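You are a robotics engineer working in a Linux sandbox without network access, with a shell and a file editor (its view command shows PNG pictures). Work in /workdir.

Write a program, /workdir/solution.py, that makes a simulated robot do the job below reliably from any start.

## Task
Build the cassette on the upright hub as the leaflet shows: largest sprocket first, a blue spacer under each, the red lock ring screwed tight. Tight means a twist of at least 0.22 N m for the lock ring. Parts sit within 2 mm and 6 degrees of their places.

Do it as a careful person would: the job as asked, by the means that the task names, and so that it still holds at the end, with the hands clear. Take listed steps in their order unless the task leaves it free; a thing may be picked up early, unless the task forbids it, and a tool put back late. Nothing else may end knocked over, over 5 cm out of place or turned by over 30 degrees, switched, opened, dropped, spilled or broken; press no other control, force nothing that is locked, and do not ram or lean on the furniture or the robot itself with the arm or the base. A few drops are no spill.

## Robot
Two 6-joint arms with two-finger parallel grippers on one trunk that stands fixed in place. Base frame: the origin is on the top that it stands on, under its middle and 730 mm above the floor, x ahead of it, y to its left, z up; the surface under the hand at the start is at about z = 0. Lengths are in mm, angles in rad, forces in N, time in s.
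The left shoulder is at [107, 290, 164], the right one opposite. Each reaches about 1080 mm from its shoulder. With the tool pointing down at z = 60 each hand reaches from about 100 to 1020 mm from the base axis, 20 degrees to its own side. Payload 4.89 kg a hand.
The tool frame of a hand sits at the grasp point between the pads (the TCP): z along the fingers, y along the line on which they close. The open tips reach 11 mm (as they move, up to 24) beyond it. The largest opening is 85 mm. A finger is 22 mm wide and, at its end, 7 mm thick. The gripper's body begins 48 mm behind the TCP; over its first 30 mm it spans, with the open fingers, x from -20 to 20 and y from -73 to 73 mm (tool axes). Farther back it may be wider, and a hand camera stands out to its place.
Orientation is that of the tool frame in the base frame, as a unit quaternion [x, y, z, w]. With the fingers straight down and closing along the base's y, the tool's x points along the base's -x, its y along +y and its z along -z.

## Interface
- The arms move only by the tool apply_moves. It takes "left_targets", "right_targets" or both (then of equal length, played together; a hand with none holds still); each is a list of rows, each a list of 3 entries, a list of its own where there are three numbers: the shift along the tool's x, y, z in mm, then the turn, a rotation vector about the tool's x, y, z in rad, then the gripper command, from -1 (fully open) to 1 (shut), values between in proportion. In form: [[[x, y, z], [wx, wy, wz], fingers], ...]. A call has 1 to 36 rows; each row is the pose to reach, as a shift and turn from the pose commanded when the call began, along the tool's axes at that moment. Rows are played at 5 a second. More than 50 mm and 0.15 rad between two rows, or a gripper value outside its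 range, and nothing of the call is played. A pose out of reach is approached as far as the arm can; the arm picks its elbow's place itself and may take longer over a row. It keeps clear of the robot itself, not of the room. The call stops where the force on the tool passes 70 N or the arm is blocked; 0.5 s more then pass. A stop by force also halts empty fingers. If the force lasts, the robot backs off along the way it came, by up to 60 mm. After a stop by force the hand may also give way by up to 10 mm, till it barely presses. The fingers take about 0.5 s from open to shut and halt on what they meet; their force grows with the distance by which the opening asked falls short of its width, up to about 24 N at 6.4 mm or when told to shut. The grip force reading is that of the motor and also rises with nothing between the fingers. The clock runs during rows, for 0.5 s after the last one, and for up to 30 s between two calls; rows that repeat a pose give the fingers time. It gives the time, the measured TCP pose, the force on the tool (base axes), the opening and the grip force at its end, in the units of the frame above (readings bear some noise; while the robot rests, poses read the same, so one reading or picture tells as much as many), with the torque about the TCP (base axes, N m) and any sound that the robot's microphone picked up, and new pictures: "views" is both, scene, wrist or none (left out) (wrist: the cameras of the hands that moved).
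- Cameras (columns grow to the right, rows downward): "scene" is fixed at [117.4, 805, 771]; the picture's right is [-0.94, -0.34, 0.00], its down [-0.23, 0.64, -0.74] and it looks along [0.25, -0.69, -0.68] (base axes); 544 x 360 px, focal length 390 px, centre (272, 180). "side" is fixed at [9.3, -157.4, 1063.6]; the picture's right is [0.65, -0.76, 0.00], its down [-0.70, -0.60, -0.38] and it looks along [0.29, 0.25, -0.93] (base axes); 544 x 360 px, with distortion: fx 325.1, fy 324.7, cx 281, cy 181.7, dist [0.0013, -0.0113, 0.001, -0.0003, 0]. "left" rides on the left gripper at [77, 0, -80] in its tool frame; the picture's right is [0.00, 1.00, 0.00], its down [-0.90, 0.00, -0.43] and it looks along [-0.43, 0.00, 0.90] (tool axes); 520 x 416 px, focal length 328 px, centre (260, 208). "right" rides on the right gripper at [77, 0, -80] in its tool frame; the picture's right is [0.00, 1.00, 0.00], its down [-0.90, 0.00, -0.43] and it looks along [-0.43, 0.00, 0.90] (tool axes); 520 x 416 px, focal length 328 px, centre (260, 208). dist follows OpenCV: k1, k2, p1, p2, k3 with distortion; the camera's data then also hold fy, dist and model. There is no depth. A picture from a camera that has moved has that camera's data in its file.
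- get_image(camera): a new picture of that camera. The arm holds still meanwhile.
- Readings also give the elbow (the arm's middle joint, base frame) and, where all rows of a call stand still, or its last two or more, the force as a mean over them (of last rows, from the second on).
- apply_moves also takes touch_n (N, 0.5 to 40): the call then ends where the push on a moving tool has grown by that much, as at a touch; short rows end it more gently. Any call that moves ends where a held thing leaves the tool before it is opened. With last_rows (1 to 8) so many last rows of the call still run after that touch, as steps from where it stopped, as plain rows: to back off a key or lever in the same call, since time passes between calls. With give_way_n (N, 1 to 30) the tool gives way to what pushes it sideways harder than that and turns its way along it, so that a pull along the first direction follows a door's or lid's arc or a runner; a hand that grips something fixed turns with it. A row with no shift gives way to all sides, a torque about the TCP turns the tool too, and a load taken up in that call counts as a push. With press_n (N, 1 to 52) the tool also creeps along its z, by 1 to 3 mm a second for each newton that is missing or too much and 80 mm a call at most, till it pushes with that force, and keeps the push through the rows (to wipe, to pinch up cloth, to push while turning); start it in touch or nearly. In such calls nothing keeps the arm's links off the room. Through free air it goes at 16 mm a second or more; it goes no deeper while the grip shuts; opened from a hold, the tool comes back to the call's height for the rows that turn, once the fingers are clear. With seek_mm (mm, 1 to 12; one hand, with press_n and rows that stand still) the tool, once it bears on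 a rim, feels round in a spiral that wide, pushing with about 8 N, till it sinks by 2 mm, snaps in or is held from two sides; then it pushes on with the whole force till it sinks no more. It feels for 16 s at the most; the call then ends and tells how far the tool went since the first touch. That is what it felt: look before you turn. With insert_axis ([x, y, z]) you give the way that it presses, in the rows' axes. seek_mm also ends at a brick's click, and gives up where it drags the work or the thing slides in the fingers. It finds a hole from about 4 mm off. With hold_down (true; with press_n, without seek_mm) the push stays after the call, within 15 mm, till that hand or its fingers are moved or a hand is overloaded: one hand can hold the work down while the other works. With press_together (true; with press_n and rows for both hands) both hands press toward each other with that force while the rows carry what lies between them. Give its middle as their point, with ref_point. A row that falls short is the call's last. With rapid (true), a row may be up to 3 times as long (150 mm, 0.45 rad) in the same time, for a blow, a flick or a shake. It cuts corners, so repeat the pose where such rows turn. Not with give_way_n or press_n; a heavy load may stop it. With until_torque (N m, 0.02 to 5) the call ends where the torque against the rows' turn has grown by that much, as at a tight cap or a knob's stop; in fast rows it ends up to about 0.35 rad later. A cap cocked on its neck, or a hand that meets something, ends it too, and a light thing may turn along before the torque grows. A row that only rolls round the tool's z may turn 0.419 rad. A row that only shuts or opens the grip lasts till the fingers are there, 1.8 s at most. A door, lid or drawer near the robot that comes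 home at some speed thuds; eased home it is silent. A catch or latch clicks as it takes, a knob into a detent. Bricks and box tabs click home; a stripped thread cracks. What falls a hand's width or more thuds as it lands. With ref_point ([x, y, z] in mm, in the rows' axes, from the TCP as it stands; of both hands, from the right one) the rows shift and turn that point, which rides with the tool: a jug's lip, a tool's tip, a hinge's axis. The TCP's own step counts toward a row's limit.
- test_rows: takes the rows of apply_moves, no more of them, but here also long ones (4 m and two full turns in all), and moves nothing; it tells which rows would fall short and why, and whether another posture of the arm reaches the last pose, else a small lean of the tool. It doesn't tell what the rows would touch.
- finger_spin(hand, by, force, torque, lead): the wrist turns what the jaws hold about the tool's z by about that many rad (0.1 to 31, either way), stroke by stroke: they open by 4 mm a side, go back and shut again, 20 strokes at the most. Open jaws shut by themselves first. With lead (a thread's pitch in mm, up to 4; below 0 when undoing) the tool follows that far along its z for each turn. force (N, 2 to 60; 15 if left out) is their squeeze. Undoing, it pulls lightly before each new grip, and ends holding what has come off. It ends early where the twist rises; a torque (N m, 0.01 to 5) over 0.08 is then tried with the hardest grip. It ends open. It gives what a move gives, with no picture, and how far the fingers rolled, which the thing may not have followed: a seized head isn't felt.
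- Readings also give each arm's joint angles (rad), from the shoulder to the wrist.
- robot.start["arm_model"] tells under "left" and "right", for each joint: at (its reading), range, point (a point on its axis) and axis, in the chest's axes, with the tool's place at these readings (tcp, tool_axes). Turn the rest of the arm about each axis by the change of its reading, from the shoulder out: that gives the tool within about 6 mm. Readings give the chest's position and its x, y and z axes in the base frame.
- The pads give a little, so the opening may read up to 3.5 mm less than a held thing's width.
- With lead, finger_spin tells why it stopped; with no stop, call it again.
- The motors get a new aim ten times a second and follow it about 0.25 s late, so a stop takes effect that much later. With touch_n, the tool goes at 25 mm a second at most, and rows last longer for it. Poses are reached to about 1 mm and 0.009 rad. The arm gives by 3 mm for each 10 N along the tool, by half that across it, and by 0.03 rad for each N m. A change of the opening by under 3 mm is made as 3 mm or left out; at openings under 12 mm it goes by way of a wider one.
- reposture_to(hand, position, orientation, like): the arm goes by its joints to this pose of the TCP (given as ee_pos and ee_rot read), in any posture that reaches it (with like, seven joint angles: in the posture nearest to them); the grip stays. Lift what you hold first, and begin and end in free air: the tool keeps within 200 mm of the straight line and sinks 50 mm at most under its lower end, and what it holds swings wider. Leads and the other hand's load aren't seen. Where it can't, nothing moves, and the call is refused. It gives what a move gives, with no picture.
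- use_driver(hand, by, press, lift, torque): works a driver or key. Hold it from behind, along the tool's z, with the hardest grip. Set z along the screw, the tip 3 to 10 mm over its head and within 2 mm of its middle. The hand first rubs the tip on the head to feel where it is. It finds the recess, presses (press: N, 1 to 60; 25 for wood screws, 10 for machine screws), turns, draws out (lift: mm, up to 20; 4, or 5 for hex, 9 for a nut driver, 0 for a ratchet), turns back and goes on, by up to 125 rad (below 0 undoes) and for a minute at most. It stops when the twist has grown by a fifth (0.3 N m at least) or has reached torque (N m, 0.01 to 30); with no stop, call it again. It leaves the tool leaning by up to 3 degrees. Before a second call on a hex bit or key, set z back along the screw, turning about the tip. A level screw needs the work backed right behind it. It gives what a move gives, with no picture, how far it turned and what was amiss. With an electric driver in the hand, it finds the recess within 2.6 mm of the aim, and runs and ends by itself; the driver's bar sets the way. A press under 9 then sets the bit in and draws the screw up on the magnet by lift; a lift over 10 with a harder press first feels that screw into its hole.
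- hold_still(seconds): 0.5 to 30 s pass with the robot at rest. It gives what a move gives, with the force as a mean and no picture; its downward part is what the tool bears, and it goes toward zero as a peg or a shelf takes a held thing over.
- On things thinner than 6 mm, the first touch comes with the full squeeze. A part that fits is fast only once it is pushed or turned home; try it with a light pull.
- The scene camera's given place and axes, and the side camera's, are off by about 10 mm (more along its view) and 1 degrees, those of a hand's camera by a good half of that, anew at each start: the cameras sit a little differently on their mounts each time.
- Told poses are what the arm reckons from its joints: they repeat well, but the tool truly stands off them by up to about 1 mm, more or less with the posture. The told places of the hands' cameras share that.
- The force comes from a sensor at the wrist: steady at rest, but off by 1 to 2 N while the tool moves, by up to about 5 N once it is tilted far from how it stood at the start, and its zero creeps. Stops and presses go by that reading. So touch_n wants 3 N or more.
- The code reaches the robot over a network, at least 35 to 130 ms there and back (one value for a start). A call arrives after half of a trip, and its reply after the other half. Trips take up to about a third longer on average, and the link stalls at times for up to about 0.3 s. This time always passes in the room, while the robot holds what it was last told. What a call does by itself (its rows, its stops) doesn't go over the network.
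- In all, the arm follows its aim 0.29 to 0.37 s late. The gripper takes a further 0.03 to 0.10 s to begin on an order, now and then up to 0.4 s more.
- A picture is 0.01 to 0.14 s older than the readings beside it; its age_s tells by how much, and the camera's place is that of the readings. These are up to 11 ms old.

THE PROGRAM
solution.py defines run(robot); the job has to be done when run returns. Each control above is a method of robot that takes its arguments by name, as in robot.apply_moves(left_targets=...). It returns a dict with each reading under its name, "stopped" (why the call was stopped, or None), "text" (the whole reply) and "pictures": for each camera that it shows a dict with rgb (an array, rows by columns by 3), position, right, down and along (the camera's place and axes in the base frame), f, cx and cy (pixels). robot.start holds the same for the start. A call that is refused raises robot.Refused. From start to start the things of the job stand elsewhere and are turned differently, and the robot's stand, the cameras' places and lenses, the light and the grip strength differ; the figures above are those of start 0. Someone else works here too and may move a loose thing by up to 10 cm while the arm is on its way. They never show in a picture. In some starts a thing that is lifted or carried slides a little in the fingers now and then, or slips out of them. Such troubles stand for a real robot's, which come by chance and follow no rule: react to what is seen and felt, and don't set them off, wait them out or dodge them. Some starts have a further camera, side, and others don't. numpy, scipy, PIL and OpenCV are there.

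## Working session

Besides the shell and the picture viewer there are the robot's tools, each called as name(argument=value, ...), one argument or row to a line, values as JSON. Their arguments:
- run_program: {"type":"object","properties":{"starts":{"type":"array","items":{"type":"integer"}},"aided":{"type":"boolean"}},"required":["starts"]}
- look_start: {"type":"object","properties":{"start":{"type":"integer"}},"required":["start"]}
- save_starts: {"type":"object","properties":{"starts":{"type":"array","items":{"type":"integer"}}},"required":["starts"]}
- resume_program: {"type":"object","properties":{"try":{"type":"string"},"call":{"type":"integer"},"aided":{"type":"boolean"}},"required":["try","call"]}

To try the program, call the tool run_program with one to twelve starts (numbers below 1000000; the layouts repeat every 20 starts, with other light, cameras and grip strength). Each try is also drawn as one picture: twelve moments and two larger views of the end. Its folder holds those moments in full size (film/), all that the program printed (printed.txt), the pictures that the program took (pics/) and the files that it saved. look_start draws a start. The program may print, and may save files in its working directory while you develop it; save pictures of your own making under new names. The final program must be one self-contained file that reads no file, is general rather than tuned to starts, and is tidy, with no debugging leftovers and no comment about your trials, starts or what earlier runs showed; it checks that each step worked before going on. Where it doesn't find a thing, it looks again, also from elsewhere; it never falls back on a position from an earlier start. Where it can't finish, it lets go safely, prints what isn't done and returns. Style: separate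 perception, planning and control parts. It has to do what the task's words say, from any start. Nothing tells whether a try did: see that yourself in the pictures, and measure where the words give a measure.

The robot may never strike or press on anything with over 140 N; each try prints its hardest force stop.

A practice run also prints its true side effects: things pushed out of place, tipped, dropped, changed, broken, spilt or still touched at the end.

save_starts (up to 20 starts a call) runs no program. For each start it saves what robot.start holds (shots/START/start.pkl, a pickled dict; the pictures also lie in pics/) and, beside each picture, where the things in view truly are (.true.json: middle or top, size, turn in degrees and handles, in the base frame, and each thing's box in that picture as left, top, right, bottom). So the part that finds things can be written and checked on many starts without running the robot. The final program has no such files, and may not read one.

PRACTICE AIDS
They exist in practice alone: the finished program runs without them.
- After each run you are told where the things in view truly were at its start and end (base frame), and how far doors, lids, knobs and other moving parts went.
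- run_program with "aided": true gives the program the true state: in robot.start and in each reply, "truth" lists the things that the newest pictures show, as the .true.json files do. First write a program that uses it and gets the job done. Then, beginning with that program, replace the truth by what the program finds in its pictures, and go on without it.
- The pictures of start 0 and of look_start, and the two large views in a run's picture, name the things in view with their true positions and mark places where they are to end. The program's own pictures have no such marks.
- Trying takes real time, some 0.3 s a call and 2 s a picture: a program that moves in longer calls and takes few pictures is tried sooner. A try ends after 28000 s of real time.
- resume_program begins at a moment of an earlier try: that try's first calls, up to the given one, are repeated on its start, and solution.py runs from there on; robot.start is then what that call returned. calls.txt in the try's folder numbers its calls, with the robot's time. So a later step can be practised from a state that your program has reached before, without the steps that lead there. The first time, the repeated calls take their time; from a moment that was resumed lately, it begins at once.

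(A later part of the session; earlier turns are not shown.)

run_program(
  starts=[500002,610009,720013,830001,940004,150007,260010,370012,480015,590008,700005,810019],
)

```text
start 500002: the program ran to its end; ended at 1026 s after 528 calls; force stops 0; side effects: none; picture: runs/045_start500002/film.png
truly, at the start (base frame, mm): cassette spacer middle [270.0, 185.0, 26.0], turned -90.0 degrees; eighteen tooth sprocket middle [467.0, -90.0, 25.0], turned -90.0 degrees; cassette spacer middle [270.0, 275.0, 26.0], turned -90.0 degrees; seventeen tooth sprocket middle [263.0, -195.0, 25.0], turned -73.0 degrees; cassette spacer middle [270.0, 365.0, 26.0], turned -90.0 degrees; sixteen tooth sprocket middle [467.0, -300.0, 25.0], turned -56.0 degrees; cassette spacer middle [365.0, 185.0, 26.0], turned -90.0 degrees; fifteen tooth sprocket middle [365.0, -195.0, 25.0], turned -39.0 degrees; cassette spacer middle [365.0, 275.0, 26.0], turned -90.0 degrees; fourteen tooth sprocket middle [467.0, -195.0, 25.0], turned -22.0 degrees; cassette spacer middle [365.0, 365.0, 26.0], turned -90.0 degrees; thirteen tooth sprocket middle [263.0, -90.0, 25.0], turned -5.0 degrees; cassette spacer middle [460.0, 185.0, 26.0], turned -90.0 degrees; twelve tooth sprocket middle [365.0, -300.0, 25.0], turned 12.0 degrees; cassette spacer middle [460.0, 275.0, 26.0], turned -90.0 degrees; eleven tooth sprocket middle [365.0, -90.0, 25.0], turned 29.0 degrees
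truly, at the end (base frame, mm): cassette spacer middle [385.0, 45.0, 102.0], turned -100.0 degrees; eighteen tooth sprocket middle [385.0, 45.0, 100.0], turned -90.0 degrees; cassette spacer middle [385.0, 45.0, 107.0], turned -100.0 degrees; seventeen tooth sprocket middle [385.0, 45.0, 105.0], turned -90.0 degrees; cassette spacer middle [385.0, 45.0, 97.0], turned -100.0 degrees; sixteen tooth sprocket middle [385.0, 45.0, 109.0], turned -90.0 degrees; cassette spacer middle [385.0, 45.0, 121.0], turned -100.0 degrees; fifteen tooth sprocket middle [385.0, 45.0, 114.0], turned -90.0 degrees; cassette spacer middle [385.0, 45.0, 112.0], turned -100.0 degrees; fourteen tooth sprocket middle [385.0, 45.0, 119.0], turned -90.0 degrees; cassette spacer middle [385.0, 45.0, 117.0], turned -100.0 degrees; thirteen tooth sprocket middle [385.0, 45.0, 124.0], turned -90.0 degrees; cassette spacer middle [385.0, 45.0, 126.0], turned -101.0 degrees; twelve tooth sprocket middle [385.0, 45.0, 129.0], turned 29.0 degrees; cassette spacer middle [385.0, 45.0, 131.0], turned -104.0 degrees; eleven tooth sprocket middle [385.0, 45.0, 134.0], turned -92.0 degrees
The cassette is built and the lock ring is tight.

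start 610009: the program ran to its end; ended at 1123 s after 781 calls; force stops 0; side effects: none; picture: runs/045_start610009/film.png
truly, at the start (base frame, mm): cassette spacer middle [220.0, 235.0, 26.0], turned -90.0 degrees; eighteen tooth sprocket middle [417.0, -40.0, 25.0], turned -90.0 degrees; cassette spacer middle [220.0, 325.0, 26.0], turned -90.0 degrees; seventeen tooth sprocket middle [213.0, -145.0, 25.0], turned -73.0 degrees; cassette spacer middle [220.0, 415.0, 26.0], turned -90.0 degrees; sixteen tooth sprocket middle [417.0, -250.0, 25.0], turned -56.0 degrees; cassette spacer middle [315.0, 235.0, 26.0], turned -90.0 degrees; fifteen tooth sprocket middle [315.0, -145.0, 25.0], turned -39.0 degrees; cassette spacer middle [315.0, 325.0, 26.0], turned -90.0 degrees; fourteen tooth sprocket middle [417.0, -145.0, 25.0], turned -22.0 degrees; cassette spacer middle [315.0, 415.0, 26.0], turned -90.0 degrees; thirteen tooth sprocket middle [213.0, -40.0, 25.0], turned -5.0 degrees; cassette spacer middle [410.0, 235.0, 26.0], turned -90.0 degrees; twelve tooth sprocket middle [315.0, -250.0, 25.0], turned 12.0 degrees; cassette spacer middle [410.0, 325.0, 26.0], turned -90.0 degrees; eleven tooth sprocket middle [315.0, -40.0, 25.0], turned 29.0 degrees
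truly, at the end (base frame, mm): cassette spacer middle [335.0, 95.0, 107.0], turned -100.0 degrees; eighteen tooth sprocket middle [335.0, 95.0, 100.0], turned -90.0 degrees; cassette spacer middle [335.0, 95.0, 102.0], turned -101.0 degrees; seventeen tooth sprocket middle [335.0, 95.0, 105.0], turned -91.0 degrees; cassette spacer middle [335.0, 95.0, 97.0], turned -100.0 degrees; sixteen tooth sprocket middle [335.0, 95.0, 109.0], turned -90.0 degrees; cassette spacer middle [335.0, 95.0, 121.0], turned -102.0 degrees; fifteen tooth sprocket middle [335.0, 95.0, 114.0], turned -90.0 degrees; cassette spacer middle [335.0, 95.0, 117.0], turned -101.0 degrees; fourteen tooth sprocket middle [335.0, 95.0, 119.0], turned -90.0 degrees; cassette spacer middle [335.0, 95.0, 112.0], turned -100.0 degrees; thirteen tooth sprocket middle [335.0, 95.0, 124.0], turned -91.0 degrees; cassette spacer middle [335.0, 95.0, 126.0], turned -101.0 degrees; twelve tooth sprocket middle [335.0, 95.0, 129.0], turned 29.0 degrees; cassette spacer middle [335.0, 95.0, 131.0], turned -102.0 degrees; eleven tooth sprocket middle [335.0, 95.0, 133.0], turned -91.0 degrees
Trying again: the 12-tooth sprocket lies out of reach.
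Trying again: the 11-tooth sprocket lies out of reach.
The cassette is built and the lock ring is tight.

start 720013: the program ran to its end; ended at 1014 s after 596 calls; force stops 0; side effects: none; picture: runs/045_start720013/film.png
truly, at the start (base frame, mm): cassette spacer middle [220.0, 235.0, 26.0], turned -90.0 degrees; eighteen tooth sprocket middle [417.0, -40.0, 25.0], turned -90.0 degrees; cassette spacer middle [220.0, 325.0, 26.0], turned -90.0 degrees; seventeen tooth sprocket middle [213.0, -145.0, 25.0], turned -73.0 degrees; cassette spacer middle [220.0, 415.0, 26.0], turned -90.0 degrees; sixteen tooth sprocket middle [417.0, -250.0, 25.0], turned -56.0 degrees; cassette spacer middle [315.0, 235.0, 26.0], turned -90.0 degrees; fifteen tooth sprocket middle [315.0, -145.0, 25.0], turned -39.0 degrees; cassette spacer middle [315.0, 325.0, 26.0], turned -90.0 degrees; fourteen tooth sprocket middle [417.0, -145.0, 25.0], turned -22.0 degrees; cassette spacer middle [315.0, 415.0, 26.0], turned -90.0 degrees; thirteen tooth sprocket middle [213.0, -40.0, 25.0], turned -5.0 degrees; cassette spacer middle [410.0, 235.0, 26.0], turned -90.0 degrees; twelve tooth sprocket middle [315.0, -250.0, 25.0], turned 12.0 degrees; cassette spacer middle [410.0, 325.0, 26.0], turned -90.0 degrees; eleven tooth sprocket middle [315.0, -40.0, 25.0], turned 29.0 degrees
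truly, at the end (base frame, mm): cassette spacer middle [335.0, 95.0, 107.0], turned -100.0 degrees; eighteen tooth sprocket middle [335.0, 95.0, 100.0], turned -90.0 degrees; cassette spacer middle [335.0, 95.0, 97.0], turned -100.0 degrees; seventeen tooth sprocket middle [335.0, 95.0, 105.0], turned -90.0 degrees; cassette spacer middle [335.0, 95.0, 102.0], turned -99.0 degrees; sixteen tooth sprocket middle [335.0, 95.0, 109.0], turned -90.0 degrees; cassette spacer middle [335.0, 95.0, 121.0], turned -101.0 degrees; fifteen tooth sprocket middle [335.0, 95.0, 114.0], turned -90.0 degrees; cassette spacer middle [335.0, 95.0, 117.0], turned -100.0 degrees; fourteen tooth sprocket middle [335.0, 95.0, 119.0], turned -90.0 degrees; cassette spacer middle [335.0, 95.0, 112.0], turned -100.0 degrees; thirteen tooth sprocket middle [335.0, 95.0, 124.0], turned -91.0 degrees; cassette spacer middle [335.0, 95.0, 126.0], turned -102.0 degrees; twelve tooth sprocket middle [335.0, 95.0, 129.0], turned 29.0 degrees; cassette spacer middle [335.0, 95.0, 131.0], turned -102.0 degrees; eleven tooth sprocket middle [335.0, 95.0, 134.0], turned -93.0 degrees
The cassette is built and the lock ring is tight.

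start 830001: the program ran to its end; ended at 1023 s after 582 calls; force stops 0; side effects: none; picture: runs/045_start830001/film.png
truly, at the start (base frame, mm): cassette spacer middle [220.0, 235.0, 26.0], turned -90.0 degrees; eighteen tooth sprocket middle [417.0, -40.0, 25.0], turned -90.0 degrees; cassette spacer middle [220.0, 325.0, 26.0], turned -90.0 degrees; seventeen tooth sprocket middle [213.0, -145.0, 25.0], turned -73.0 degrees; cassette spacer middle [220.0, 415.0, 26.0], turned -90.0 degrees; sixteen tooth sprocket middle [417.0, -250.0, 25.0], turned -56.0 degrees; cassette spacer middle [315.0, 235.0, 26.0], turned -90.0 degrees; fifteen tooth sprocket middle [315.0, -145.0, 25.0], turned -39.0 degrees; cassette spacer middle [315.0, 325.0, 26.0], turned -90.0 degrees; fourteen tooth sprocket middle [417.0, -145.0, 25.0], turned -22.0 degrees; cassette spacer middle [315.0, 415.0, 26.0], turned -90.0 degrees; thirteen tooth sprocket middle [213.0, -40.0, 25.0], turned -5.0 degrees; cassette spacer middle [410.0, 235.0, 26.0], turned -90.0 degrees; twelve tooth sprocket middle [315.0, -250.0, 25.0], turned 12.0 degrees; cassette spacer middle [410.0, 325.0, 26.0], turned -90.0 degrees; eleven tooth sprocket middle [315.0, -40.0, 25.0], turned 29.0 degrees
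truly, at the end (base frame, mm): cassette spacer middle [335.0, 95.0, 107.0], turned -100.0 degrees; eighteen tooth sprocket middle [334.0, 95.0, 100.0], turned -90.0 degrees; cassette spacer middle [334.0, 95.0, 102.0], turned -100.0 degrees; seventeen tooth sprocket middle [334.0, 95.0, 105.0], turned -90.0 degrees; cassette spacer middle [335.0, 95.0, 97.0], turned -100.0 degrees; sixteen tooth sprocket middle [335.0, 95.0, 109.0], turned -90.0 degrees; cassette spacer middle [334.0, 95.0, 121.0], turned -100.0 degrees; fifteen tooth sprocket middle [334.0, 95.0, 114.0], turned -90.0 degrees; cassette spacer middle [335.0, 95.0, 117.0], turned -101.0 degrees; fourteen tooth sprocket middle [334.0, 95.0, 119.0], turned -90.0 degrees; cassette spacer middle [335.0, 95.0, 112.0], turned -99.0 degrees; thirteen tooth sprocket middle [334.0, 95.0, 124.0], turned -90.0 degrees; cassette spacer middle [334.0, 95.0, 126.0], turned -101.0 degrees; twelve tooth sprocket middle [335.0, 95.0, 129.0], turned 30.0 degrees; cassette spacer middle [335.0, 95.0, 131.0], turned -100.0 degrees; eleven tooth sprocket middle [334.0, 95.0, 134.0], turned -92.0 degrees
The cassette is built and the lock ring is tight.

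start 940004: the program ran to its end; ended at 1010 s after 536 calls; force stops 0; side effects: none; picture: runs/045_start940004/film.png
truly, at the start (base frame, mm): cassette spacer middle [270.0, 235.0, 26.0], turned -90.0 degrees; eighteen tooth sprocket middle [467.0, -40.0, 25.0], turned -90.0 degrees; cassette spacer middle [270.0, 325.0, 26.0], turned -90.0 degrees; seventeen tooth sprocket middle [263.0, -145.0, 25.0], turned -73.0 degrees; cassette spacer middle [270.0, 415.0, 26.0], turned -90.0 degrees; sixteen tooth sprocket middle [467.0, -250.0, 25.0], turned -56.0 degrees; cassette spacer middle [365.0, 235.0, 26.0], turned -90.0 degrees; fifteen tooth sprocket middle [365.0, -145.0, 25.0], turned -39.0 degrees; cassette spacer middle [365.0, 325.0, 26.0], turned -90.0 degrees; fourteen tooth sprocket middle [467.0, -145.0, 25.0], turned -22.0 degrees; cassette spacer middle [365.0, 415.0, 26.0], turned -90.0 degrees; thirteen tooth sprocket middle [263.0, -40.0, 25.0], turned -5.0 degrees; cassette spacer middle [460.0, 235.0, 26.0], turned -90.0 degrees; twelve tooth sprocket middle [365.0, -250.0, 25.0], turned 12.0 degrees; cassette spacer middle [460.0, 325.0, 26.0], turned -90.0 degrees; eleven tooth sprocket middle [365.0, -40.0, 25.0], turned 29.0 degrees
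truly, at the end (base frame, mm): cassette spacer middle [385.0, 95.0, 102.0], turned -100.0 degrees; eighteen tooth sprocket middle [385.0, 95.0, 100.0], turned -90.0 degrees; cassette spacer middle [385.0, 95.0, 97.0], turned -100.0 degrees; seventeen tooth sprocket middle [385.0, 95.0, 105.0], turned -90.0 degrees; cassette spacer middle [385.0, 95.0, 107.0], turned -100.0 degrees; sixteen tooth sprocket middle [385.0, 95.0, 109.0], turned -90.0 degrees; cassette spacer middle [385.0, 95.0, 117.0], turned -100.0 degrees; fifteen tooth sprocket middle [385.0, 95.0, 114.0], turned -90.0 degrees; cassette spacer middle [385.0, 95.0, 112.0], turned -100.0 degrees; fourteen tooth sprocket middle [385.0, 95.0, 119.0], turned -90.0 degrees; cassette spacer middle [385.0, 95.0, 121.0], turned -100.0 degrees; thirteen tooth sprocket middle [384.0, 95.0, 124.0], turned -90.0 degrees; cassette spacer middle [385.0, 95.0, 126.0], turned -101.0 degrees; twelve tooth sprocket middle [385.0, 95.0, 129.0], turned 29.0 degrees; cassette spacer middle [385.0, 95.0, 131.0], turned -102.0 degrees; eleven tooth sprocket middle [385.0, 95.0, 134.0], turned -90.0 degrees
The cassette is built and the lock ring is tight.

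start 150007: the program ran to its end; ended at 990 s after 582 calls; force stops 0; side effects: none; picture: runs/045_start150007/film.png
truly, at the start (base frame, mm): cassette spacer middle [220.0, 235.0, 26.0], turned -90.0 degrees; eighteen tooth sprocket middle [417.0, -40.0, 25.0], turned -90.0 degrees; cassette spacer middle [220.0, 325.0, 26.0], turned -90.0 degrees; seventeen tooth sprocket middle [213.0, -145.0, 25.0], turned -73.0 degrees; cassette spacer middle [220.0, 415.0, 26.0], turned -90.0 degrees; sixteen tooth sprocket middle [417.0, -250.0, 25.0], turned -56.0 degrees; cassette spacer middle [315.0, 235.0, 26.0], turned -90.0 degrees; fifteen tooth sprocket middle [315.0, -145.0, 25.0], turned -39.0 degrees; cassette spacer middle [315.0, 325.0, 26.0], turned -90.0 degrees; fourteen tooth sprocket middle [417.0, -145.0, 25.0], turned -22.0 degrees; cassette spacer middle [315.0, 415.0, 26.0], turned -90.0 degrees; thirteen tooth sprocket middle [213.0, -40.0, 25.0], turned -5.0 degrees; cassette spacer middle [410.0, 235.0, 26.0], turned -90.0 degrees; twelve tooth sprocket middle [315.0, -250.0, 25.0], turned 12.0 degrees; cassette spacer middle [410.0, 325.0, 26.0], turned -90.0 degrees; eleven tooth sprocket middle [315.0, -40.0, 25.0], turned 29.0 degrees
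truly, at the end (base frame, mm): cassette spacer middle [334.0, 95.0, 107.0], turned -100.0 degrees; eighteen tooth sprocket middle [334.0, 95.0, 100.0], turned -90.0 degrees; cassette spacer middle [334.0, 95.0, 102.0], turned -99.0 degrees; seventeen tooth sprocket middle [334.0, 95.0, 105.0], turned -90.0 degrees; cassette spacer middle [334.0, 95.0, 97.0], turned -100.0 degrees; sixteen tooth sprocket middle [334.0, 95.0, 109.0], turned -90.0 degrees; cassette spacer middle [334.0, 95.0, 121.0], turned -100.0 degrees; fifteen tooth sprocket middle [334.0, 95.0, 114.0], turned -90.0 degrees; cassette spacer middle [334.0, 95.0, 117.0], turned -100.0 degrees; fourteen tooth sprocket middle [334.0, 95.0, 119.0], turned -90.0 degrees; cassette spacer middle [334.0, 95.0, 112.0], turned -101.0 degrees; thirteen tooth sprocket middle [334.0, 95.0, 124.0], turned -90.0 degrees; cassette spacer middle [334.0, 95.0, 126.0], turned -100.0 degrees; twelve tooth sprocket middle [334.0, 95.0, 129.0], turned 28.0 degrees; cassette spacer middle [334.0, 95.0, 131.0], turned -101.0 degrees; eleven tooth sprocket middle [334.0, 95.0, 134.0], turned -93.0 degrees
The cassette is built and the lock ring is tight.

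start 260010: the program ran to its end; ended at 989 s after 614 calls; force stops 0; side effects: none; picture: runs/045_start260010/film.png
truly, at the start (base frame, mm): cassette spacer middle [220.0, 235.0, 26.0], turned -90.0 degrees; eighteen tooth sprocket middle [417.0, -40.0, 25.0], turned -90.0 degrees; cassette spacer middle [220.0, 325.0, 26.0], turned -90.0 degrees; seventeen tooth sprocket middle [213.0, -145.0, 25.0], turned -73.0 degrees; cassette spacer middle [220.0, 415.0, 26.0], turned -90.0 degrees; sixteen tooth sprocket middle [417.0, -250.0, 25.0], turned -56.0 degrees; cassette spacer middle [315.0, 235.0, 26.0], turned -90.0 degrees; fifteen tooth sprocket middle [315.0, -145.0, 25.0], turned -39.0 degrees; cassette spacer middle [315.0, 325.0, 26.0], turned -90.0 degrees; fourteen tooth sprocket middle [417.0, -145.0, 25.0], turned -22.0 degrees; cassette spacer middle [315.0, 415.0, 26.0], turned -90.0 degrees; thirteen tooth sprocket middle [213.0, -40.0, 25.0], turned -5.0 degrees; cassette spacer middle [410.0, 235.0, 26.0], turned -90.0 degrees; twelve tooth sprocket middle [315.0, -250.0, 25.0], turned 12.0 degrees; cassette spacer middle [410.0, 325.0, 26.0], turned -90.0 degrees; eleven tooth sprocket middle [315.0, -40.0, 25.0], turned 29.0 degrees
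truly, at the end (base frame, mm): cassette spacer middle [334.0, 95.0, 107.0], turned -99.0 degrees; eighteen tooth sprocket middle [335.0, 95.0, 100.0], turned -89.0 degrees; cassette spacer middle [335.0, 95.0, 97.0], turned -99.0 degrees; seventeen tooth sprocket middle [335.0, 95.0, 105.0], turned -89.0 degrees; cassette spacer middle [335.0, 95.0, 102.0], turned -100.0 degrees; sixteen tooth sprocket middle [335.0, 95.0, 109.0], turned -89.0 degrees; cassette spacer middle [335.0, 95.0, 121.0], turned -100.0 degrees; fifteen tooth sprocket middle [335.0, 94.0, 114.0], turned -89.0 degrees; cassette spacer middle [334.0, 95.0, 117.0], turned -98.0 degrees; fourteen tooth sprocket middle [335.0, 94.0, 119.0], turned -90.0 degrees; cassette spacer middle [335.0, 95.0, 112.0], turned -99.0 degrees; thirteen tooth sprocket middle [335.0, 95.0, 124.0], turned -90.0 degrees; cassette spacer middle [335.0, 95.0, 131.0], turned -99.0 degrees; twelve tooth sprocket middle [334.0, 95.0, 129.0], turned 31.0 degrees; eleven tooth sprocket middle [333.0, 94.0, 134.0], turned -92.0 degrees; lock ring middle [335.0, 95.0, 136.0], turned 134.0 degrees
The cassette is built and the lock ring is tight.

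start 370012: the program ran to its end; ended at 3994 s after 2955 calls; force stops 0; side effects: none; picture: runs/045_start370012/film.png
truly, at the start (base frame, mm): cassette spacer middle [220.0, 235.0, 26.0], turned -90.0 degrees; eighteen tooth sprocket middle [417.0, -40.0, 25.0], turned -90.0 degrees; cassette spacer middle [220.0, 325.0, 26.0], turned -90.0 degrees; seventeen tooth sprocket middle [213.0, -145.0, 25.0], turned -73.0 degrees; cassette spacer middle [220.0, 415.0, 26.0], turned -90.0 degrees; sixteen tooth sprocket middle [417.0, -250.0, 25.0], turned -56.0 degrees; cassette spacer middle [315.0, 235.0, 26.0], turned -90.0 degrees; fifteen tooth sprocket middle [315.0, -145.0, 25.0], turned -39.0 degrees; cassette spacer middle [315.0, 325.0, 26.0], turned -90.0 degrees; fourteen tooth sprocket middle [417.0, -145.0, 25.0], turned -22.0 degrees; cassette spacer middle [315.0, 415.0, 26.0], turned -90.0 degrees; thirteen tooth sprocket middle [213.0, -40.0, 25.0], turned -5.0 degrees; cassette spacer middle [410.0, 235.0, 26.0], turned -90.0 degrees; twelve tooth sprocket middle [315.0, -250.0, 25.0], turned 12.0 degrees; cassette spacer middle [410.0, 325.0, 26.0], turned -90.0 degrees; eleven tooth sprocket middle [315.0, -40.0, 25.0], turned 29.0 degrees
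truly, at the end (base frame, mm): cassette spacer middle [335.0, 95.0, 97.0], turned -100.0 degrees; eighteen tooth sprocket middle [335.0, 95.0, 100.0], turned -90.0 degrees; cassette spacer middle [335.0, 95.0, 107.0], turned -100.0 degrees; seventeen tooth sprocket middle [335.0, 95.0, 105.0], turned -90.0 degrees; cassette spacer middle [335.0, 95.0, 102.0], turned -100.0 degrees; sixteen tooth sprocket middle [335.0, 95.0, 109.0], turned -91.0 degrees; cassette spacer middle [335.0, 95.0, 117.0], turned -111.0 degrees; fifteen tooth sprocket middle [335.0, 95.0, 114.0], turned -90.0 degrees; cassette spacer middle [335.0, 95.0, 121.0], turned -100.0 degrees; fourteen tooth sprocket middle [335.0, 95.0, 119.0], turned -90.0 degrees; cassette spacer middle [335.0, 95.0, 112.0], turned -100.0 degrees; thirteen tooth sprocket middle [335.0, 95.0, 124.0], turned -90.0 degrees; cassette spacer middle [335.0, 95.0, 126.0], turned -100.0 degrees; twelve tooth sprocket middle [335.0, 95.0, 129.0], turned 30.0 degrees; cassette spacer middle [335.0, 95.0, 131.0], turned -100.0 degrees; eleven tooth sprocket middle [292.0, -1.0, 13.0], turned 176.0 degrees
.
Trying again: the right hand did not get through (stopped in row 4 (right hand): the held thing left the tool; the commanded pose is now the measured one).
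The fingers missed the 11-tooth sprocket.
Trying again: the right hand did not get through (stopped in row 4 (right hand): the held thing left the tool; the commanded pose is now the measured one).
Trying again: the right hand did not get through (stopped in row 4 (right hand): the held thing left the tool; the commanded pose is now the measured one).
Trying again: the right hand did not get through (stopped in row 5 (right hand): the held thing left the tool; the commanded pose is now the measured one).
The fingers missed the 11-tooth sprocket.
The fingers missed the 11-tooth sprocket.
The fingers missed the 11-tooth sprocket.
Trying again: the right hand did not get through (stopped in row 4 (right hand): the held thing left the tool; the commanded pose is now the measured one).
The fingers missed the 11-tooth sprocket.
The fingers missed the 11-tooth sprocket.
The fingers missed the 11-tooth sprocket.
The fingers missed the 11-tooth sprocket.
The fingers missed the 11-tooth sprocket.
The fingers missed the 11-tooth sprocket.
The fingers missed the 11-tooth sprocket.
The fingers missed the 11-tooth sprocket.
The fingers missed the 11-tooth sprocket.
The fingers missed the 11-tooth sprocket.
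The fingers missed the 11-tooth sprocket.
The fingers missed the 11-tooth sprocket.
Trying again: the fingers keep missing the 11-tooth sprocket.
The fingers missed the 11-tooth sprocket.
The fingers missed the 11-tooth sprocket.
The fingers missed the 11-tooth sprocket.
The fingers missed the 11-tooth sprocket.
The fingers missed the 11-tooth sprocket.
The fingers missed the 11-tooth sprocket.
The fingers missed the 11-tooth sprocket.
The fingers missed the 11-tooth sprocket.
The fingers missed the 11-tooth sprocket.
The fingers missed the 11-tooth sprocket.
The fingers missed the 11-tooth sprocket.
The fingers missed the 11-tooth sprocket.
Trying again: the fingers keep missing the 11-tooth sprocket.
The fingers missed the 11-tooth sprocket.
The fingers missed the 11-tooth sprocket.
The fingers missed the 11-tooth sprocket.
Trying again: the right hand did not get through (stopped in row 4 (right hand): the held thing left the tool; the commanded pose is now the measured one).
Not done (the 11-tooth sprocket would not go on): not on the hub: 11-tooth sprocket, lock ring; the lock ring is not known to be tight.

start 480015: the program ran to its end; ended at 1255 s after 765 calls; force stops 0; side effects: none; picture: runs/045_start480015/film.png
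truly, at the start (base frame, mm): cassette spacer middle [220.0, 235.0, 26.0], turned -90.0 degrees; eighteen tooth sprocket middle [417.0, -40.0, 25.0], turned -90.0 degrees; cassette spacer middle [220.0, 325.0, 26.0], turned -90.0 degrees; seventeen tooth sprocket middle [213.0, -145.0, 25.0], turned -73.0 degrees; cassette spacer middle [220.0, 415.0, 26.0], turned -90.0 degrees; sixteen tooth sprocket middle [417.0, -250.0, 25.0], turned -56.0 degrees; cassette spacer middle [315.0, 235.0, 26.0], turned -90.0 degrees; fifteen tooth sprocket middle [315.0, -145.0, 25.0], turned -39.0 degrees; cassette spacer middle [315.0, 325.0, 26.0], turned -90.0 degrees; fourteen tooth sprocket middle [417.0, -145.0, 25.0], turned -22.0 degrees; cassette spacer middle [315.0, 415.0, 26.0], turned -90.0 degrees; thirteen tooth sprocket middle [213.0, -40.0, 25.0], turned -5.0 degrees; cassette spacer middle [410.0, 235.0, 26.0], turned -90.0 degrees; twelve tooth sprocket middle [315.0, -250.0, 25.0], turned 12.0 degrees; cassette spacer middle [410.0, 325.0, 26.0], turned -90.0 degrees; eleven tooth sprocket middle [315.0, -40.0, 25.0], turned 29.0 degrees
truly, at the end (base frame, mm): cassette spacer middle [335.0, 95.0, 107.0], turned -100.0 degrees; eighteen tooth sprocket middle [335.0, 95.0, 100.0], turned -91.0 degrees; cassette spacer middle [335.0, 95.0, 102.0], turned -101.0 degrees; seventeen tooth sprocket middle [335.0, 95.0, 105.0], turned -91.0 degrees; cassette spacer middle [335.0, 95.0, 97.0], turned -100.0 degrees; sixteen tooth sprocket middle [335.0, 95.0, 109.0], turned -91.0 degrees; cassette spacer middle [335.0, 95.0, 121.0], turned -101.0 degrees; fifteen tooth sprocket middle [335.0, 95.0, 114.0], turned -91.0 degrees; cassette spacer middle [335.0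, 95.0, 117.0], turned -100.0 degrees; fourteen tooth sprocket middle [335.0, 95.0, 119.0], turned -90.0 degrees; cassette spacer middle [335.0, 95.0, 112.0], turned -100.0 degrees; thirteen tooth sprocket middle [335.0, 95.0, 124.0], turned -91.0 degrees; cassette spacer middle [335.0, 95.0, 131.0], turned -103.0 degrees; twelve tooth sprocket middle [335.0, 95.0, 128.0], turned 28.0 degrees; cassette spacer middle [335.0, 95.0, 126.0], turned -101.0 degrees; eleven tooth sprocket middle [335.0, 95.0, 133.0], turned -93.0 degrees
Trying again: the lock ring is not where it was.
Trying again: the upturned lock ring is not where it was.
Trying again: the upturned lock ring is not where it was.
The cassette is built and the lock ring is tight.

start 590008: the program ran to its end; ended at 1005 s after 535 calls; force stops 0; side effects: none; picture: runs/045_start590008/film.png
truly, at the start (base frame, mm): cassette spacer middle [270.0, 185.0, 26.0], turned -90.0 degrees; eighteen tooth sprocket middle [467.0, -90.0, 25.0], turned -90.0 degrees; cassette spacer middle [270.0, 275.0, 26.0], turned -90.0 degrees; seventeen tooth sprocket middle [263.0, -195.0, 25.0], turned -73.0 degrees; cassette spacer middle [270.0, 365.0, 26.0], turned -90.0 degrees; sixteen tooth sprocket middle [467.0, -300.0, 25.0], turned -56.0 degrees; cassette spacer middle [365.0, 185.0, 26.0], turned -90.0 degrees; fifteen tooth sprocket middle [365.0, -195.0, 25.0], turned -39.0 degrees; cassette spacer middle [365.0, 275.0, 26.0], turned -90.0 degrees; fourteen tooth sprocket middle [467.0, -195.0, 25.0], turned -22.0 degrees; cassette spacer middle [365.0, 365.0, 26.0], turned -90.0 degrees; thirteen tooth sprocket middle [263.0, -90.0, 25.0], turned -5.0 degrees; cassette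 spacer middle [460.0, 185.0, 26.0], turned -90.0 degrees; twelve tooth sprocket middle [365.0, -300.0, 25.0], turned 12.0 degrees; cassette spacer middle [460.0, 275.0, 26.0], turned -90.0 degrees; eleven tooth sprocket middle [365.0, -90.0, 25.0], turned 29.0 degrees
truly, at the end (base frame, mm): cassette spacer middle [385.0, 45.0, 102.0], turned -100.0 degrees; eighteen tooth sprocket middle [385.0, 45.0, 100.0], turned -90.0 degrees; cassette spacer middle [385.0, 45.0, 97.0], turned -100.0 degrees; seventeen tooth sprocket middle [385.0, 45.0, 105.0], turned -90.0 degrees; cassette spacer middle [385.0, 45.0, 107.0], turned -100.0 degrees; sixteen tooth sprocket middle [385.0, 45.0, 109.0], turned -91.0 degrees; cassette spacer middle [385.0, 45.0, 112.0], turned -101.0 degrees; fifteen tooth sprocket middle [385.0, 45.0, 114.0], turned -90.0 degrees; cassette spacer middle [385.0, 45.0, 117.0], turned -91.0 degrees; fourteen tooth sprocket middle [385.0, 45.0, 119.0], turned -90.0 degrees; cassette spacer middle [385.0, 45.0, 121.0], turned -100.0 degrees; thirteen tooth sprocket middle [385.0, 45.0, 124.0], turned -90.0 degrees; cassette spacer middle [385.0, 45.0, 126.0], turned -101.0 degrees; twelve tooth sprocket middle [385.0, 45.0, 129.0], turned 29.0 degrees; cassette spacer middle [385.0, 45.0, 131.0], turned -100.0 degrees; eleven tooth sprocket middle [385.0, 45.0, 134.0], turned -91.0 degrees
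The cassette is built and the lock ring is tight.

start 700005: the program ran to its end; ended at 1150 s after 674 calls; force stops 0; side effects: none; picture: runs/045_start700005/film.png
truly, at the start (base frame, mm): cassette spacer middle [220.0, 235.0, 26.0], turned -90.0 degrees; eighteen tooth sprocket middle [417.0, -40.0, 25.0], turned -90.0 degrees; cassette spacer middle [220.0, 325.0, 26.0], turned -90.0 degrees; seventeen tooth sprocket middle [213.0, -145.0, 25.0], turned -73.0 degrees; cassette spacer middle [220.0, 415.0, 26.0], turned -90.0 degrees; sixteen tooth sprocket middle [417.0, -250.0, 25.0], turned -56.0 degrees; cassette spacer middle [315.0, 235.0, 26.0], turned -90.0 degrees; fifteen tooth sprocket middle [315.0, -145.0, 25.0], turned -39.0 degrees; cassette spacer middle [315.0, 325.0, 26.0], turned -90.0 degrees; fourteen tooth sprocket middle [417.0, -145.0, 25.0], turned -22.0 degrees; cassette spacer middle [315.0, 415.0, 26.0], turned -90.0 degrees; thirteen tooth sprocket middle [213.0, -40.0, 25.0], turned -5.0 degrees; cassette spacer middle [410.0, 235.0, 26.0], turned -90.0 degrees; twelve tooth sprocket middle [315.0, -250.0, 25.0], turned 12.0 degrees; cassette spacer middle [410.0, 325.0, 26.0], turned -90.0 degrees; eleven tooth sprocket middle [315.0, -40.0, 25.0], turned 29.0 degrees
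truly, at the end (base frame, mm): cassette spacer middle [335.0, 95.0, 107.0], turned -101.0 degrees; eighteen tooth sprocket middle [335.0, 95.0, 100.0], turned -90.0 degrees; cassette spacer middle [335.0, 95.0, 102.0], turned -100.0 degrees; seventeen tooth sprocket middle [335.0, 95.0, 105.0], turned -90.0 degrees; cassette spacer middle [335.0, 95.0, 97.0], turned -100.0 degrees; sixteen tooth sprocket middle [335.0, 95.0, 109.0], turned -91.0 degrees; cassette spacer middle [335.0, 95.0, 121.0], turned -100.0 degrees; fifteen tooth sprocket middle [335.0, 95.0, 114.0], turned -90.0 degrees; cassette spacer middle [335.0, 95.0, 117.0], turned -100.0 degrees; fourteen tooth sprocket middle [335.0, 95.0, 119.0], turned -90.0 degrees; cassette spacer middle [335.0, 95.0, 112.0], turned -100.0 degrees; thirteen tooth sprocket middle [335.0, 95.0, 124.0], turned -90.0 degrees; cassette spacer middle [335.0, 95.0, 131.0], turned -101.0 degrees; twelve tooth sprocket middle [335.0, 95.0, 129.0], turned 29.0 degrees; cassette spacer middle [335.0, 95.0, 126.0], turned -100.0 degrees; eleven tooth sprocket middle [335.0, 95.0, 133.0], turned -92.0 degrees
Trying again: the right hand did not get through (stopped in row 6 (right hand): the held thing left the tool; the commanded pose is now the measured one).
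The cassette is built and the lock ring is tight.

start 810019: the program ran to its end; ended at 978 s after 592 calls; force stops 0; side effects: none; picture: runs/045_start810019/film.png
truly, at the start (base frame, mm): cassette spacer middle [220.0, 235.0, 26.0], turned -90.0 degrees; eighteen tooth sprocket middle [417.0, -40.0, 25.0], turned -90.0 degrees; cassette spacer middle [220.0, 325.0, 26.0], turned -90.0 degrees; seventeen tooth sprocket middle [213.0, -145.0, 25.0], turned -73.0 degrees; cassette spacer middle [220.0, 415.0, 26.0], turned -90.0 degrees; sixteen tooth sprocket middle [417.0, -250.0, 25.0], turned -56.0 degrees; cassette spacer middle [315.0, 235.0, 26.0], turned -90.0 degrees; fifteen tooth sprocket middle [315.0, -145.0, 25.0], turned -39.0 degrees; cassette spacer middle [315.0, 325.0, 26.0], turned -90.0 degrees; fourteen tooth sprocket middle [417.0, -145.0, 25.0], turned -22.0 degrees; cassette spacer middle [315.0, 415.0, 26.0], turned -90.0 degrees; thirteen tooth sprocket middle [213.0, -40.0, 25.0], turned -5.0 degrees; cassette spacer middle [410.0, 235.0, 26.0], turned -90.0 degrees; twelve tooth sprocket middle [315.0, -250.0, 25.0], turned 12.0 degrees; cassette spacer middle [410.0, 325.0, 26.0], turned -90.0 degrees; eleven tooth sprocket middle [315.0, -40.0, 25.0], turned 29.0 degrees
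truly, at the end (base frame, mm): cassette spacer middle [334.0, 95.0, 97.0], turned -100.0 degrees; eighteen tooth sprocket middle [335.0, 95.0, 100.0], turned -90.0 degrees; cassette spacer middle [335.0, 95.0, 102.0], turned -100.0 degrees; seventeen tooth sprocket middle [335.0, 95.0, 105.0], turned -90.0 degrees; cassette spacer middle [335.0, 95.0, 107.0], turned -100.0 degrees; sixteen tooth sprocket middle [335.0, 95.0, 109.0], turned -90.0 degrees; cassette spacer middle [335.0, 95.0, 112.0], turned -100.0 degrees; fifteen tooth sprocket middle [335.0, 95.0, 114.0], turned -91.0 degrees; cassette spacer middle [335.0, 95.0, 117.0], turned -100.0 degrees; fourteen tooth sprocket middle [335.0, 95.0, 119.0], turned -90.0 degrees; cassette spacer middle [335.0, 95.0, 121.0], turned -100.0 degrees; thirteen tooth sprocket middle [335.0, 95.0, 124.0], turned -90.0 degrees; cassette spacer middle [335.0, 95.0, 126.0], turned -101.0 degrees; twelve tooth sprocket middle [335.0, 95.0, 129.0], turned 29.0 degrees; cassette spacer middle [335.0, 95.0, 131.0], turned -102.0 degrees; eleven tooth sprocket middle [335.0, 95.0, 134.0], turned -91.0 degrees
The cassette is built and the lock ring is tight.
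```

```bash
cd /workdir; cp solution.py old/solution_run045.py; cp -r src old/src_run045; uniq -c runs/045_start370012/printed.txt | cut -c1-150 | head -40; ls runs/045_start370012 runs/045_start370012/film; ls runs/045_start370012/pics | wc -l
```

```text
      1 Trying again: the right hand did not get through (stopped in row 7 (right hand): the held thing left the tool; the commanded pose is now the m
      3 Trying again: the right hand did not get through (stopped in row 8 (right hand): the held thing left the tool; the commanded pose is now the m
     12 The fingers missed the 11-tooth sprocket.
      1 Trying again: the fingers keep missing the 11-tooth sprocket.
     12 The fingers missed the 11-tooth sprocket.
      1 Trying again: the fingers keep missing the 11-tooth sprocket.
     12 The fingers missed the 11-tooth sprocket.
      1 Trying again: the fingers keep missing the 11-tooth sprocket.
     12 The fingers missed the 11-tooth sprocket.
      1 Trying again: the fingers keep missing the 11-tooth sprocket.
      6 The fingers missed the 11-tooth sprocket.
      2 Trying again: the right hand did not get through (stopped in row 4 (right hand): the held thing left the tool; the commanded pose is now the m
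      1 The fingers missed the 11-tooth sprocket.
      2 Trying again: the right hand did not get through (stopped in row 4 (right hand): the held thing left the tool; the commanded pose is now the m
      1 Trying again: the right hand did not get through (stopped in row 5 (right hand): the held thing left the tool; the commanded pose is now the m
      3 The fingers missed the 11-tooth sprocket.
      1 Trying again: the right hand did not get through (stopped in row 4 (right hand): the held thing left the tool; the commanded pose is now the m
     12 The fingers missed the 11-tooth sprocket.
      1 Trying again: the fingers keep missing the 11-tooth sprocket.
     12 The fingers missed the 11-tooth sprocket.
      1 Trying again: the fingers keep missing the 11-tooth sprocket.
      3 The fingers missed the 11-tooth sprocket.
      1 Trying again: the right hand did not get through (stopped in row 4 (right hand): the held thing left the tool; the commanded pose is now the m
      1 Not done (the 11-tooth sprocket would not go on): not on the hub: 11-tooth sprocket, lock ring; the lock ring is not known to be tight.
runs/045_start370012:
calls.txt
film
film.png
pics
printed.txt
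solution.py

runs/045_start370012/film:
00_0s.png
01_68s.png
02_199s.png
03_316s.png
04_667s.png
05_1016s.png
06_1391s.png
07_1711s.png
08_2334s.png
09_2876s.png
10_3718s.png
11_3994s.png
1138
```

View /workdir/runs/045_start370012/film.png

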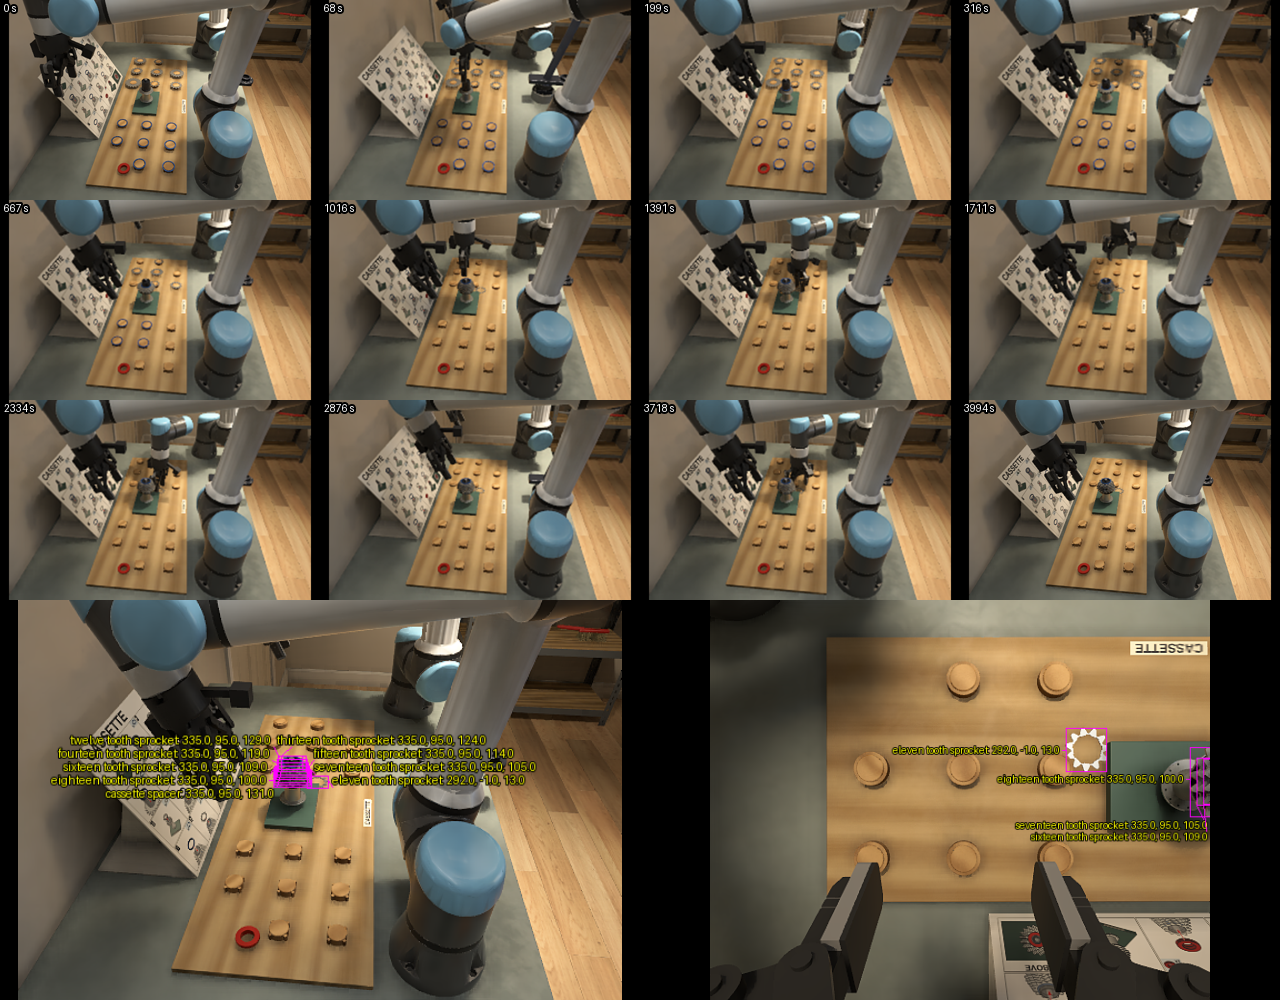

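```bash
cd /workdir; ls runs | grep -E '^0(2[5-9]|3[0-4])'; for f in dev_base dev8 dev9 dev10 dev11; do echo "## $f"; cat src/$f.py; done
```

```text
025_start5
026_start5
027_start5
028_start5
029_start5
030_start5
031_start5
032_start5
033_start5
034_start5
## dev_base

# ---- dev
import pickle
np.set_printoptions(suppress=True,linewidth=200)
_n=[0]
def save(view,name):
    _n[0]+=1
    pickle.dump(dict(pic=dict(rgb=view.rgb,position=view.told.p,right=view.told.R[:,0],down=view.told.R[:,1],along=view.told.R[:,2],f=view.focal,cx=view.centre[0],cy=view.centre[1]),opening=view.opening,mount=(view.told.inverse()@view.camera).__dict__),open(f'v_{name}.pkl','wb'))
    return view
def rep(a,tag=''):
    L=a.reading;h=a.side
    print(tag,'t',L['clock'],h[0],L[h+'_ee_pos'],'F',L[h+'_force'],'T',L[h+'_wrist_torque'],'w',L[h+'_grip_width'],L[h+'_finger_force'],(L['stopped'] or '')[:70],[l for l in L['text'].split('\n') if 'sound' in l or 'hear' in l])
def ps(P): return f'{np.round(P.p,2)} yaw {np.degrees(P.yaw):.2f} tilt {np.round(np.degrees(P.R[:2,2]),2)}'
def tool(p,yaw=0,lean=0): return Pose(np.array(p,float),turn(UP*yaw)@turn([0,lean,0])@FINGERS_DOWN.R)
def eye(p,yaw=0,lean=CAMERA_LEAN):
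    t=tool(p,yaw,lean); return t.shifted(-t.R@CAMERA_PLACE)
def calib(a,hub):
    top=hub.p+UP*AXLE_LEVEL
    V=[]
    for i,T in enumerate([eye(top+UP*150),tool(top+UP*45,1.2),tool(top+UP*45,-1.2),tool(top+UP*30,0),tool(top+UP*90+[-30,0,0],0,-0.25)]):
        a.move(T); V.append(save(a.look(),f'cal{a.side}{i}'))
    f=fit_contours(V,PLATE,hub,[10,10,2,0,0,.2],(20,12,8,5,3),mount=IDENTITY)
    f=fit_contours(V,[*PLATE,FLANGE,AXLE,TIP,RIM],f.pose,[10,10,2,0,0,.2],(4,3,2,1.5,1.5),mount=f.mount)
    a.mount=f.mount
    print(a.side,ps(f.pose),f.visible,f.matched,np.round(IDENTITY.step_to(f.mount),4))
    return f.pose
## dev8
def run(robot):
    job=Job(robot); setup(job); job.hub=Pose.level([335,95,133.5],-np.pi/2)
    for arm in job.arms.values(): arm.move(arm.aim.at_height(max(arm.aim.p[2],330)),parking(job.hub,arm.side))
    why={}
    def code(arm,*st):
        t=robot.test_rows(**arm._rows(st))['text']
        if 'fall short' not in t: return '.'
        return 'b' if "robot's body" in t else 'o' if 'other arm' in t else 'j'
    out=open('map.txt','w')
    L,R=job.arms['left'],job.arms['right']
    for p in [(220,325),(220,415)]:
        for lean in (.2,.4,.6):
            print('left',p,lean,''.join(code(L,hand_at([350,p[1],200],np.radians(y)),hand_at([*p,44],np.radians(y),lean).nudged([0,0,-100,0,0,0]),hand_at([*p,44],np.radians(y),lean)) for y in range(-90,91,30)),file=out)
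    for q in [(520,480,450),(480,620,450),(380,720,450),(450,480,620)]:
        ok=L.try_move(hand_at(q))
        for p in [(220,325),(220,415),(270,365),(270,415)]:
            print('right',q,ok,p,''.join(code(R,job.overhead(hand_at([330,200,44],np.radians(y/2))),job.overhead(hand_at([*p,44],np.radians(y))),hand_at([*p,44],np.radians(y))) for y in range(-90,181,30)),L.reading['left_elbow'],file=out)
## dev9
def side_view(job):
    R=job.arms['right']; hub=job.hub
    R.ask_opening(14)
    t=cam_tool(hub.p+195*heading(np.radians(-120))+UP*15,hub.p-UP*55,[-1,0,0])
    pre=t.shifted(UP*120+60*heading(np.radians(-110)))
    assert apart(t,hub)>75 and R.can_reach(pre,t)
    R.move(pre,stride=25); R.move(t,stride=10,touch_n=8)
def run(robot):
    job=restore(robot); L,R=job.arms['left'],job.arms['right']; job.arm=L; L.fingers=1.0
    ring=LOCK_RING
    v=L.look(); P=v.tool@job.held
    job.held=see_held(v,ring,v.tool.inverse()@Pose(v.on_level(v.project(P.p),P.p[2]+2.2),P.R))
    print(ps(FINGERS_DOWN@job.held))
    def snap(tag,cam='left'):
        r=robot.get_image(camera=cam); a=job.arms[cam]; keep(View(r['pictures'][cam],a.opening,a.mount))
        print(tag,_S['n'],ps(L.pose@FINGERS_DOWN),L.force,L.twist,truth(r,('eleven','lock','rear')))
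    L.move(job.carrying(ring,7),stride=4); snap('above')
    L.try_move(job.carrying(ring,0.5),stride=0.5,touch_n=4); snap('down'); print(job.underside(ring))
    top=job.underside(ring)+ring.height
    job.let_go(ring); print(ps(job.hub.inverse()@(job.look_on_hub(ring) or IDENTITY)))
    for k in range(5):
        L.move(hand_at(job.hub.p+UP*(top+tip_reach(ring.width)-4.0)),stride=5,touch_n=5); z=L.pose.p[2]
        text=L.spin(by=[25,20,6,6,6][k],force=15,torque=0.30,lead=1); print(short(text),L.opening,L.reading['left_joint angles']); snap('spun')
        top+=L.pose.p[2]-6-z
        L.ask_opening(52); pose=job.look_on_hub(ring); print('seen',ps(job.hub.inverse()@(pose or IDENTITY)),'expected',round(top,1))
        if pose: top=(job.hub.inverse()@pose).p[2]
        if 'rose' in text: break
    job.park(L); side_view(job); snap('side','right')
## dev10
def truth(r,names):
    return [(t['centre'],t['yaw'],t['tilt']) for t in (r.get('truth') or []) if t['name'].startswith(names)]
def touch(arm,place,opening,yaw=0):
    arm.ask_opening(opening)
    t=hand_at(np.array(place)+UP*tip_reach(opening),yaw)
    arm.move(t.shifted(UP*15),stride=20); arm.move(t.shifted(UP*5),stride=4,touch_n=5)
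    arm.try_move(t.shifted(UP*-3.5),stride=1.5)
    print('touch',arm.side,np.round(place),opening,round(arm.pose.p[2]-tip_reach(arm.opening),2),arm.opening,arm.force)
    arm.move(t.shifted(UP*15),stride=5)
def prep(robot):
    job=Job(robot); setup(job)
    for arm in job.arms.values():
        arm.ask_opening(FULL_OPENING); arm.move(arm.aim.at_height(max(arm.aim.p[2], 330)), eye_at([370, SIDES[arm.side] * 330, 380]))
    job.locate_hub(job.arms['right'])
    for side in ('left','right'):
        arm=job.arms[side]; job.calibrate(arm)
    job.park(arm)
    part=SPROCKETS[4]; job.arm=arm
    job.loose=[(part,Pose.level([417,-145,25.8],np.radians(-22)))]
    object.__setattr__(part,'bite',5.0); CONTOURS[part]=sprocket_contours(14)
    job.fetch(part)
    tool=placing(part,job.held,Pose.level([228,95,13.8],0.3))@job.held.inverse()
    arm.move(overhead(tool,job.hub)); arm.try_move(tool.shifted(UP*30),tool,stride=8,touch_n=5); job.let_go(part); job.rise(arm)
    v=arm.look(); print(ps(see_lying([v],part,Pose.level([228,95,13.8],0.3))))
    finish(job); trace("PREPARED"); return job
## dev11
def trials(job):
    arm=job.arm=job.arms['right']; part=SPROCKETS[4]; w=part.width
    pose=Pose.level([228,95,13.8],0.3)
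    def st(): return '(%.1f f%.0f z%.1f F%.1f roll%.2f T%.2f)'%(arm.opening,arm.reading['right_finger_force'],arm.pose.p[2]-tip_reach(arm.opening),arm.force[2],61*arm.pose.R[2,1],np.array(arm.reading['right_wrist_torque'])@arm.pose.R[:,0])
    for name,phase,width,dz,sq in TRIALS:
        arm.ask_opening(w+14); arm.move(hand_at([*pose.p[:2],120],hand_yaw(arm.aim))); v0=arm.look()
        gs=[g for sc,ps_ in sprocket_guesses(Plan(v0,13.8,1.0),part) for g in ps_ if apart(g,pose)<45]
        pose=see_lying([v0],part,fit_part([v0],part,gs+[pose],(5,5,1),0.05).pose)
        if pose is None: print('lost'); break
        yaw=wrap(pose.yaw+np.pi/2+np.radians(phase),np.pi)
        tool=hand_at([*pose.p[:2],12.2+dz+tip_reach(width-1)],yaw); arm.move(tool.shifted(UP*24))
        pose=see_lying([v0,arm.look()],part,pose).at_height(13.8); ox,lean=name; tool=hand_at([*pose.p[:2],12.2+dz+11*abs(lean)],yaw,lean).nudged([ox,0,-tip_reach(width-1),0,0,0])
        arm.ask_opening(width+3.2); arm.move(tool.shifted(UP*8),stride=4); arm.try_move(tool,stride=4); log=[st()]
        arm.set_opening(width-0.3); log.append(st()); arm.set_opening(width-sq); log.append(st())
        tool=tool.shifted(-UP*dz); done=arm.try_move(tool.shifted(UP*3.2),tool.shifted(UP*12),stride=2); log.append(st())
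        v=arm.look(); up=fit_part([v],part,[pose.shifted(arm.pose.p-tool.p)],(2,2,1),.1).share(); dn=fit_part([v],part,[pose],(2,2,1),.1).share()
        print(name,phase,np.round(pose.p[:2]),round(np.degrees(pose.yaw)),'LIFTED' if up>dn and done else 'no',*log[1:3])
        arm.try_move(tool.shifted(UP*1),stride=4)
        arm.set_opening(w+10); arm.try_move(tool.shifted(UP*30))
TRIALS=[(v,a,60.9,-1.4,3.6) for v in ((5,0),(-5,0),(8,0),(-8,0),(0,.03),(0,-.03)) for a in (70,102,64)]
def run(robot):
    job=restore(robot); trials(job)
```

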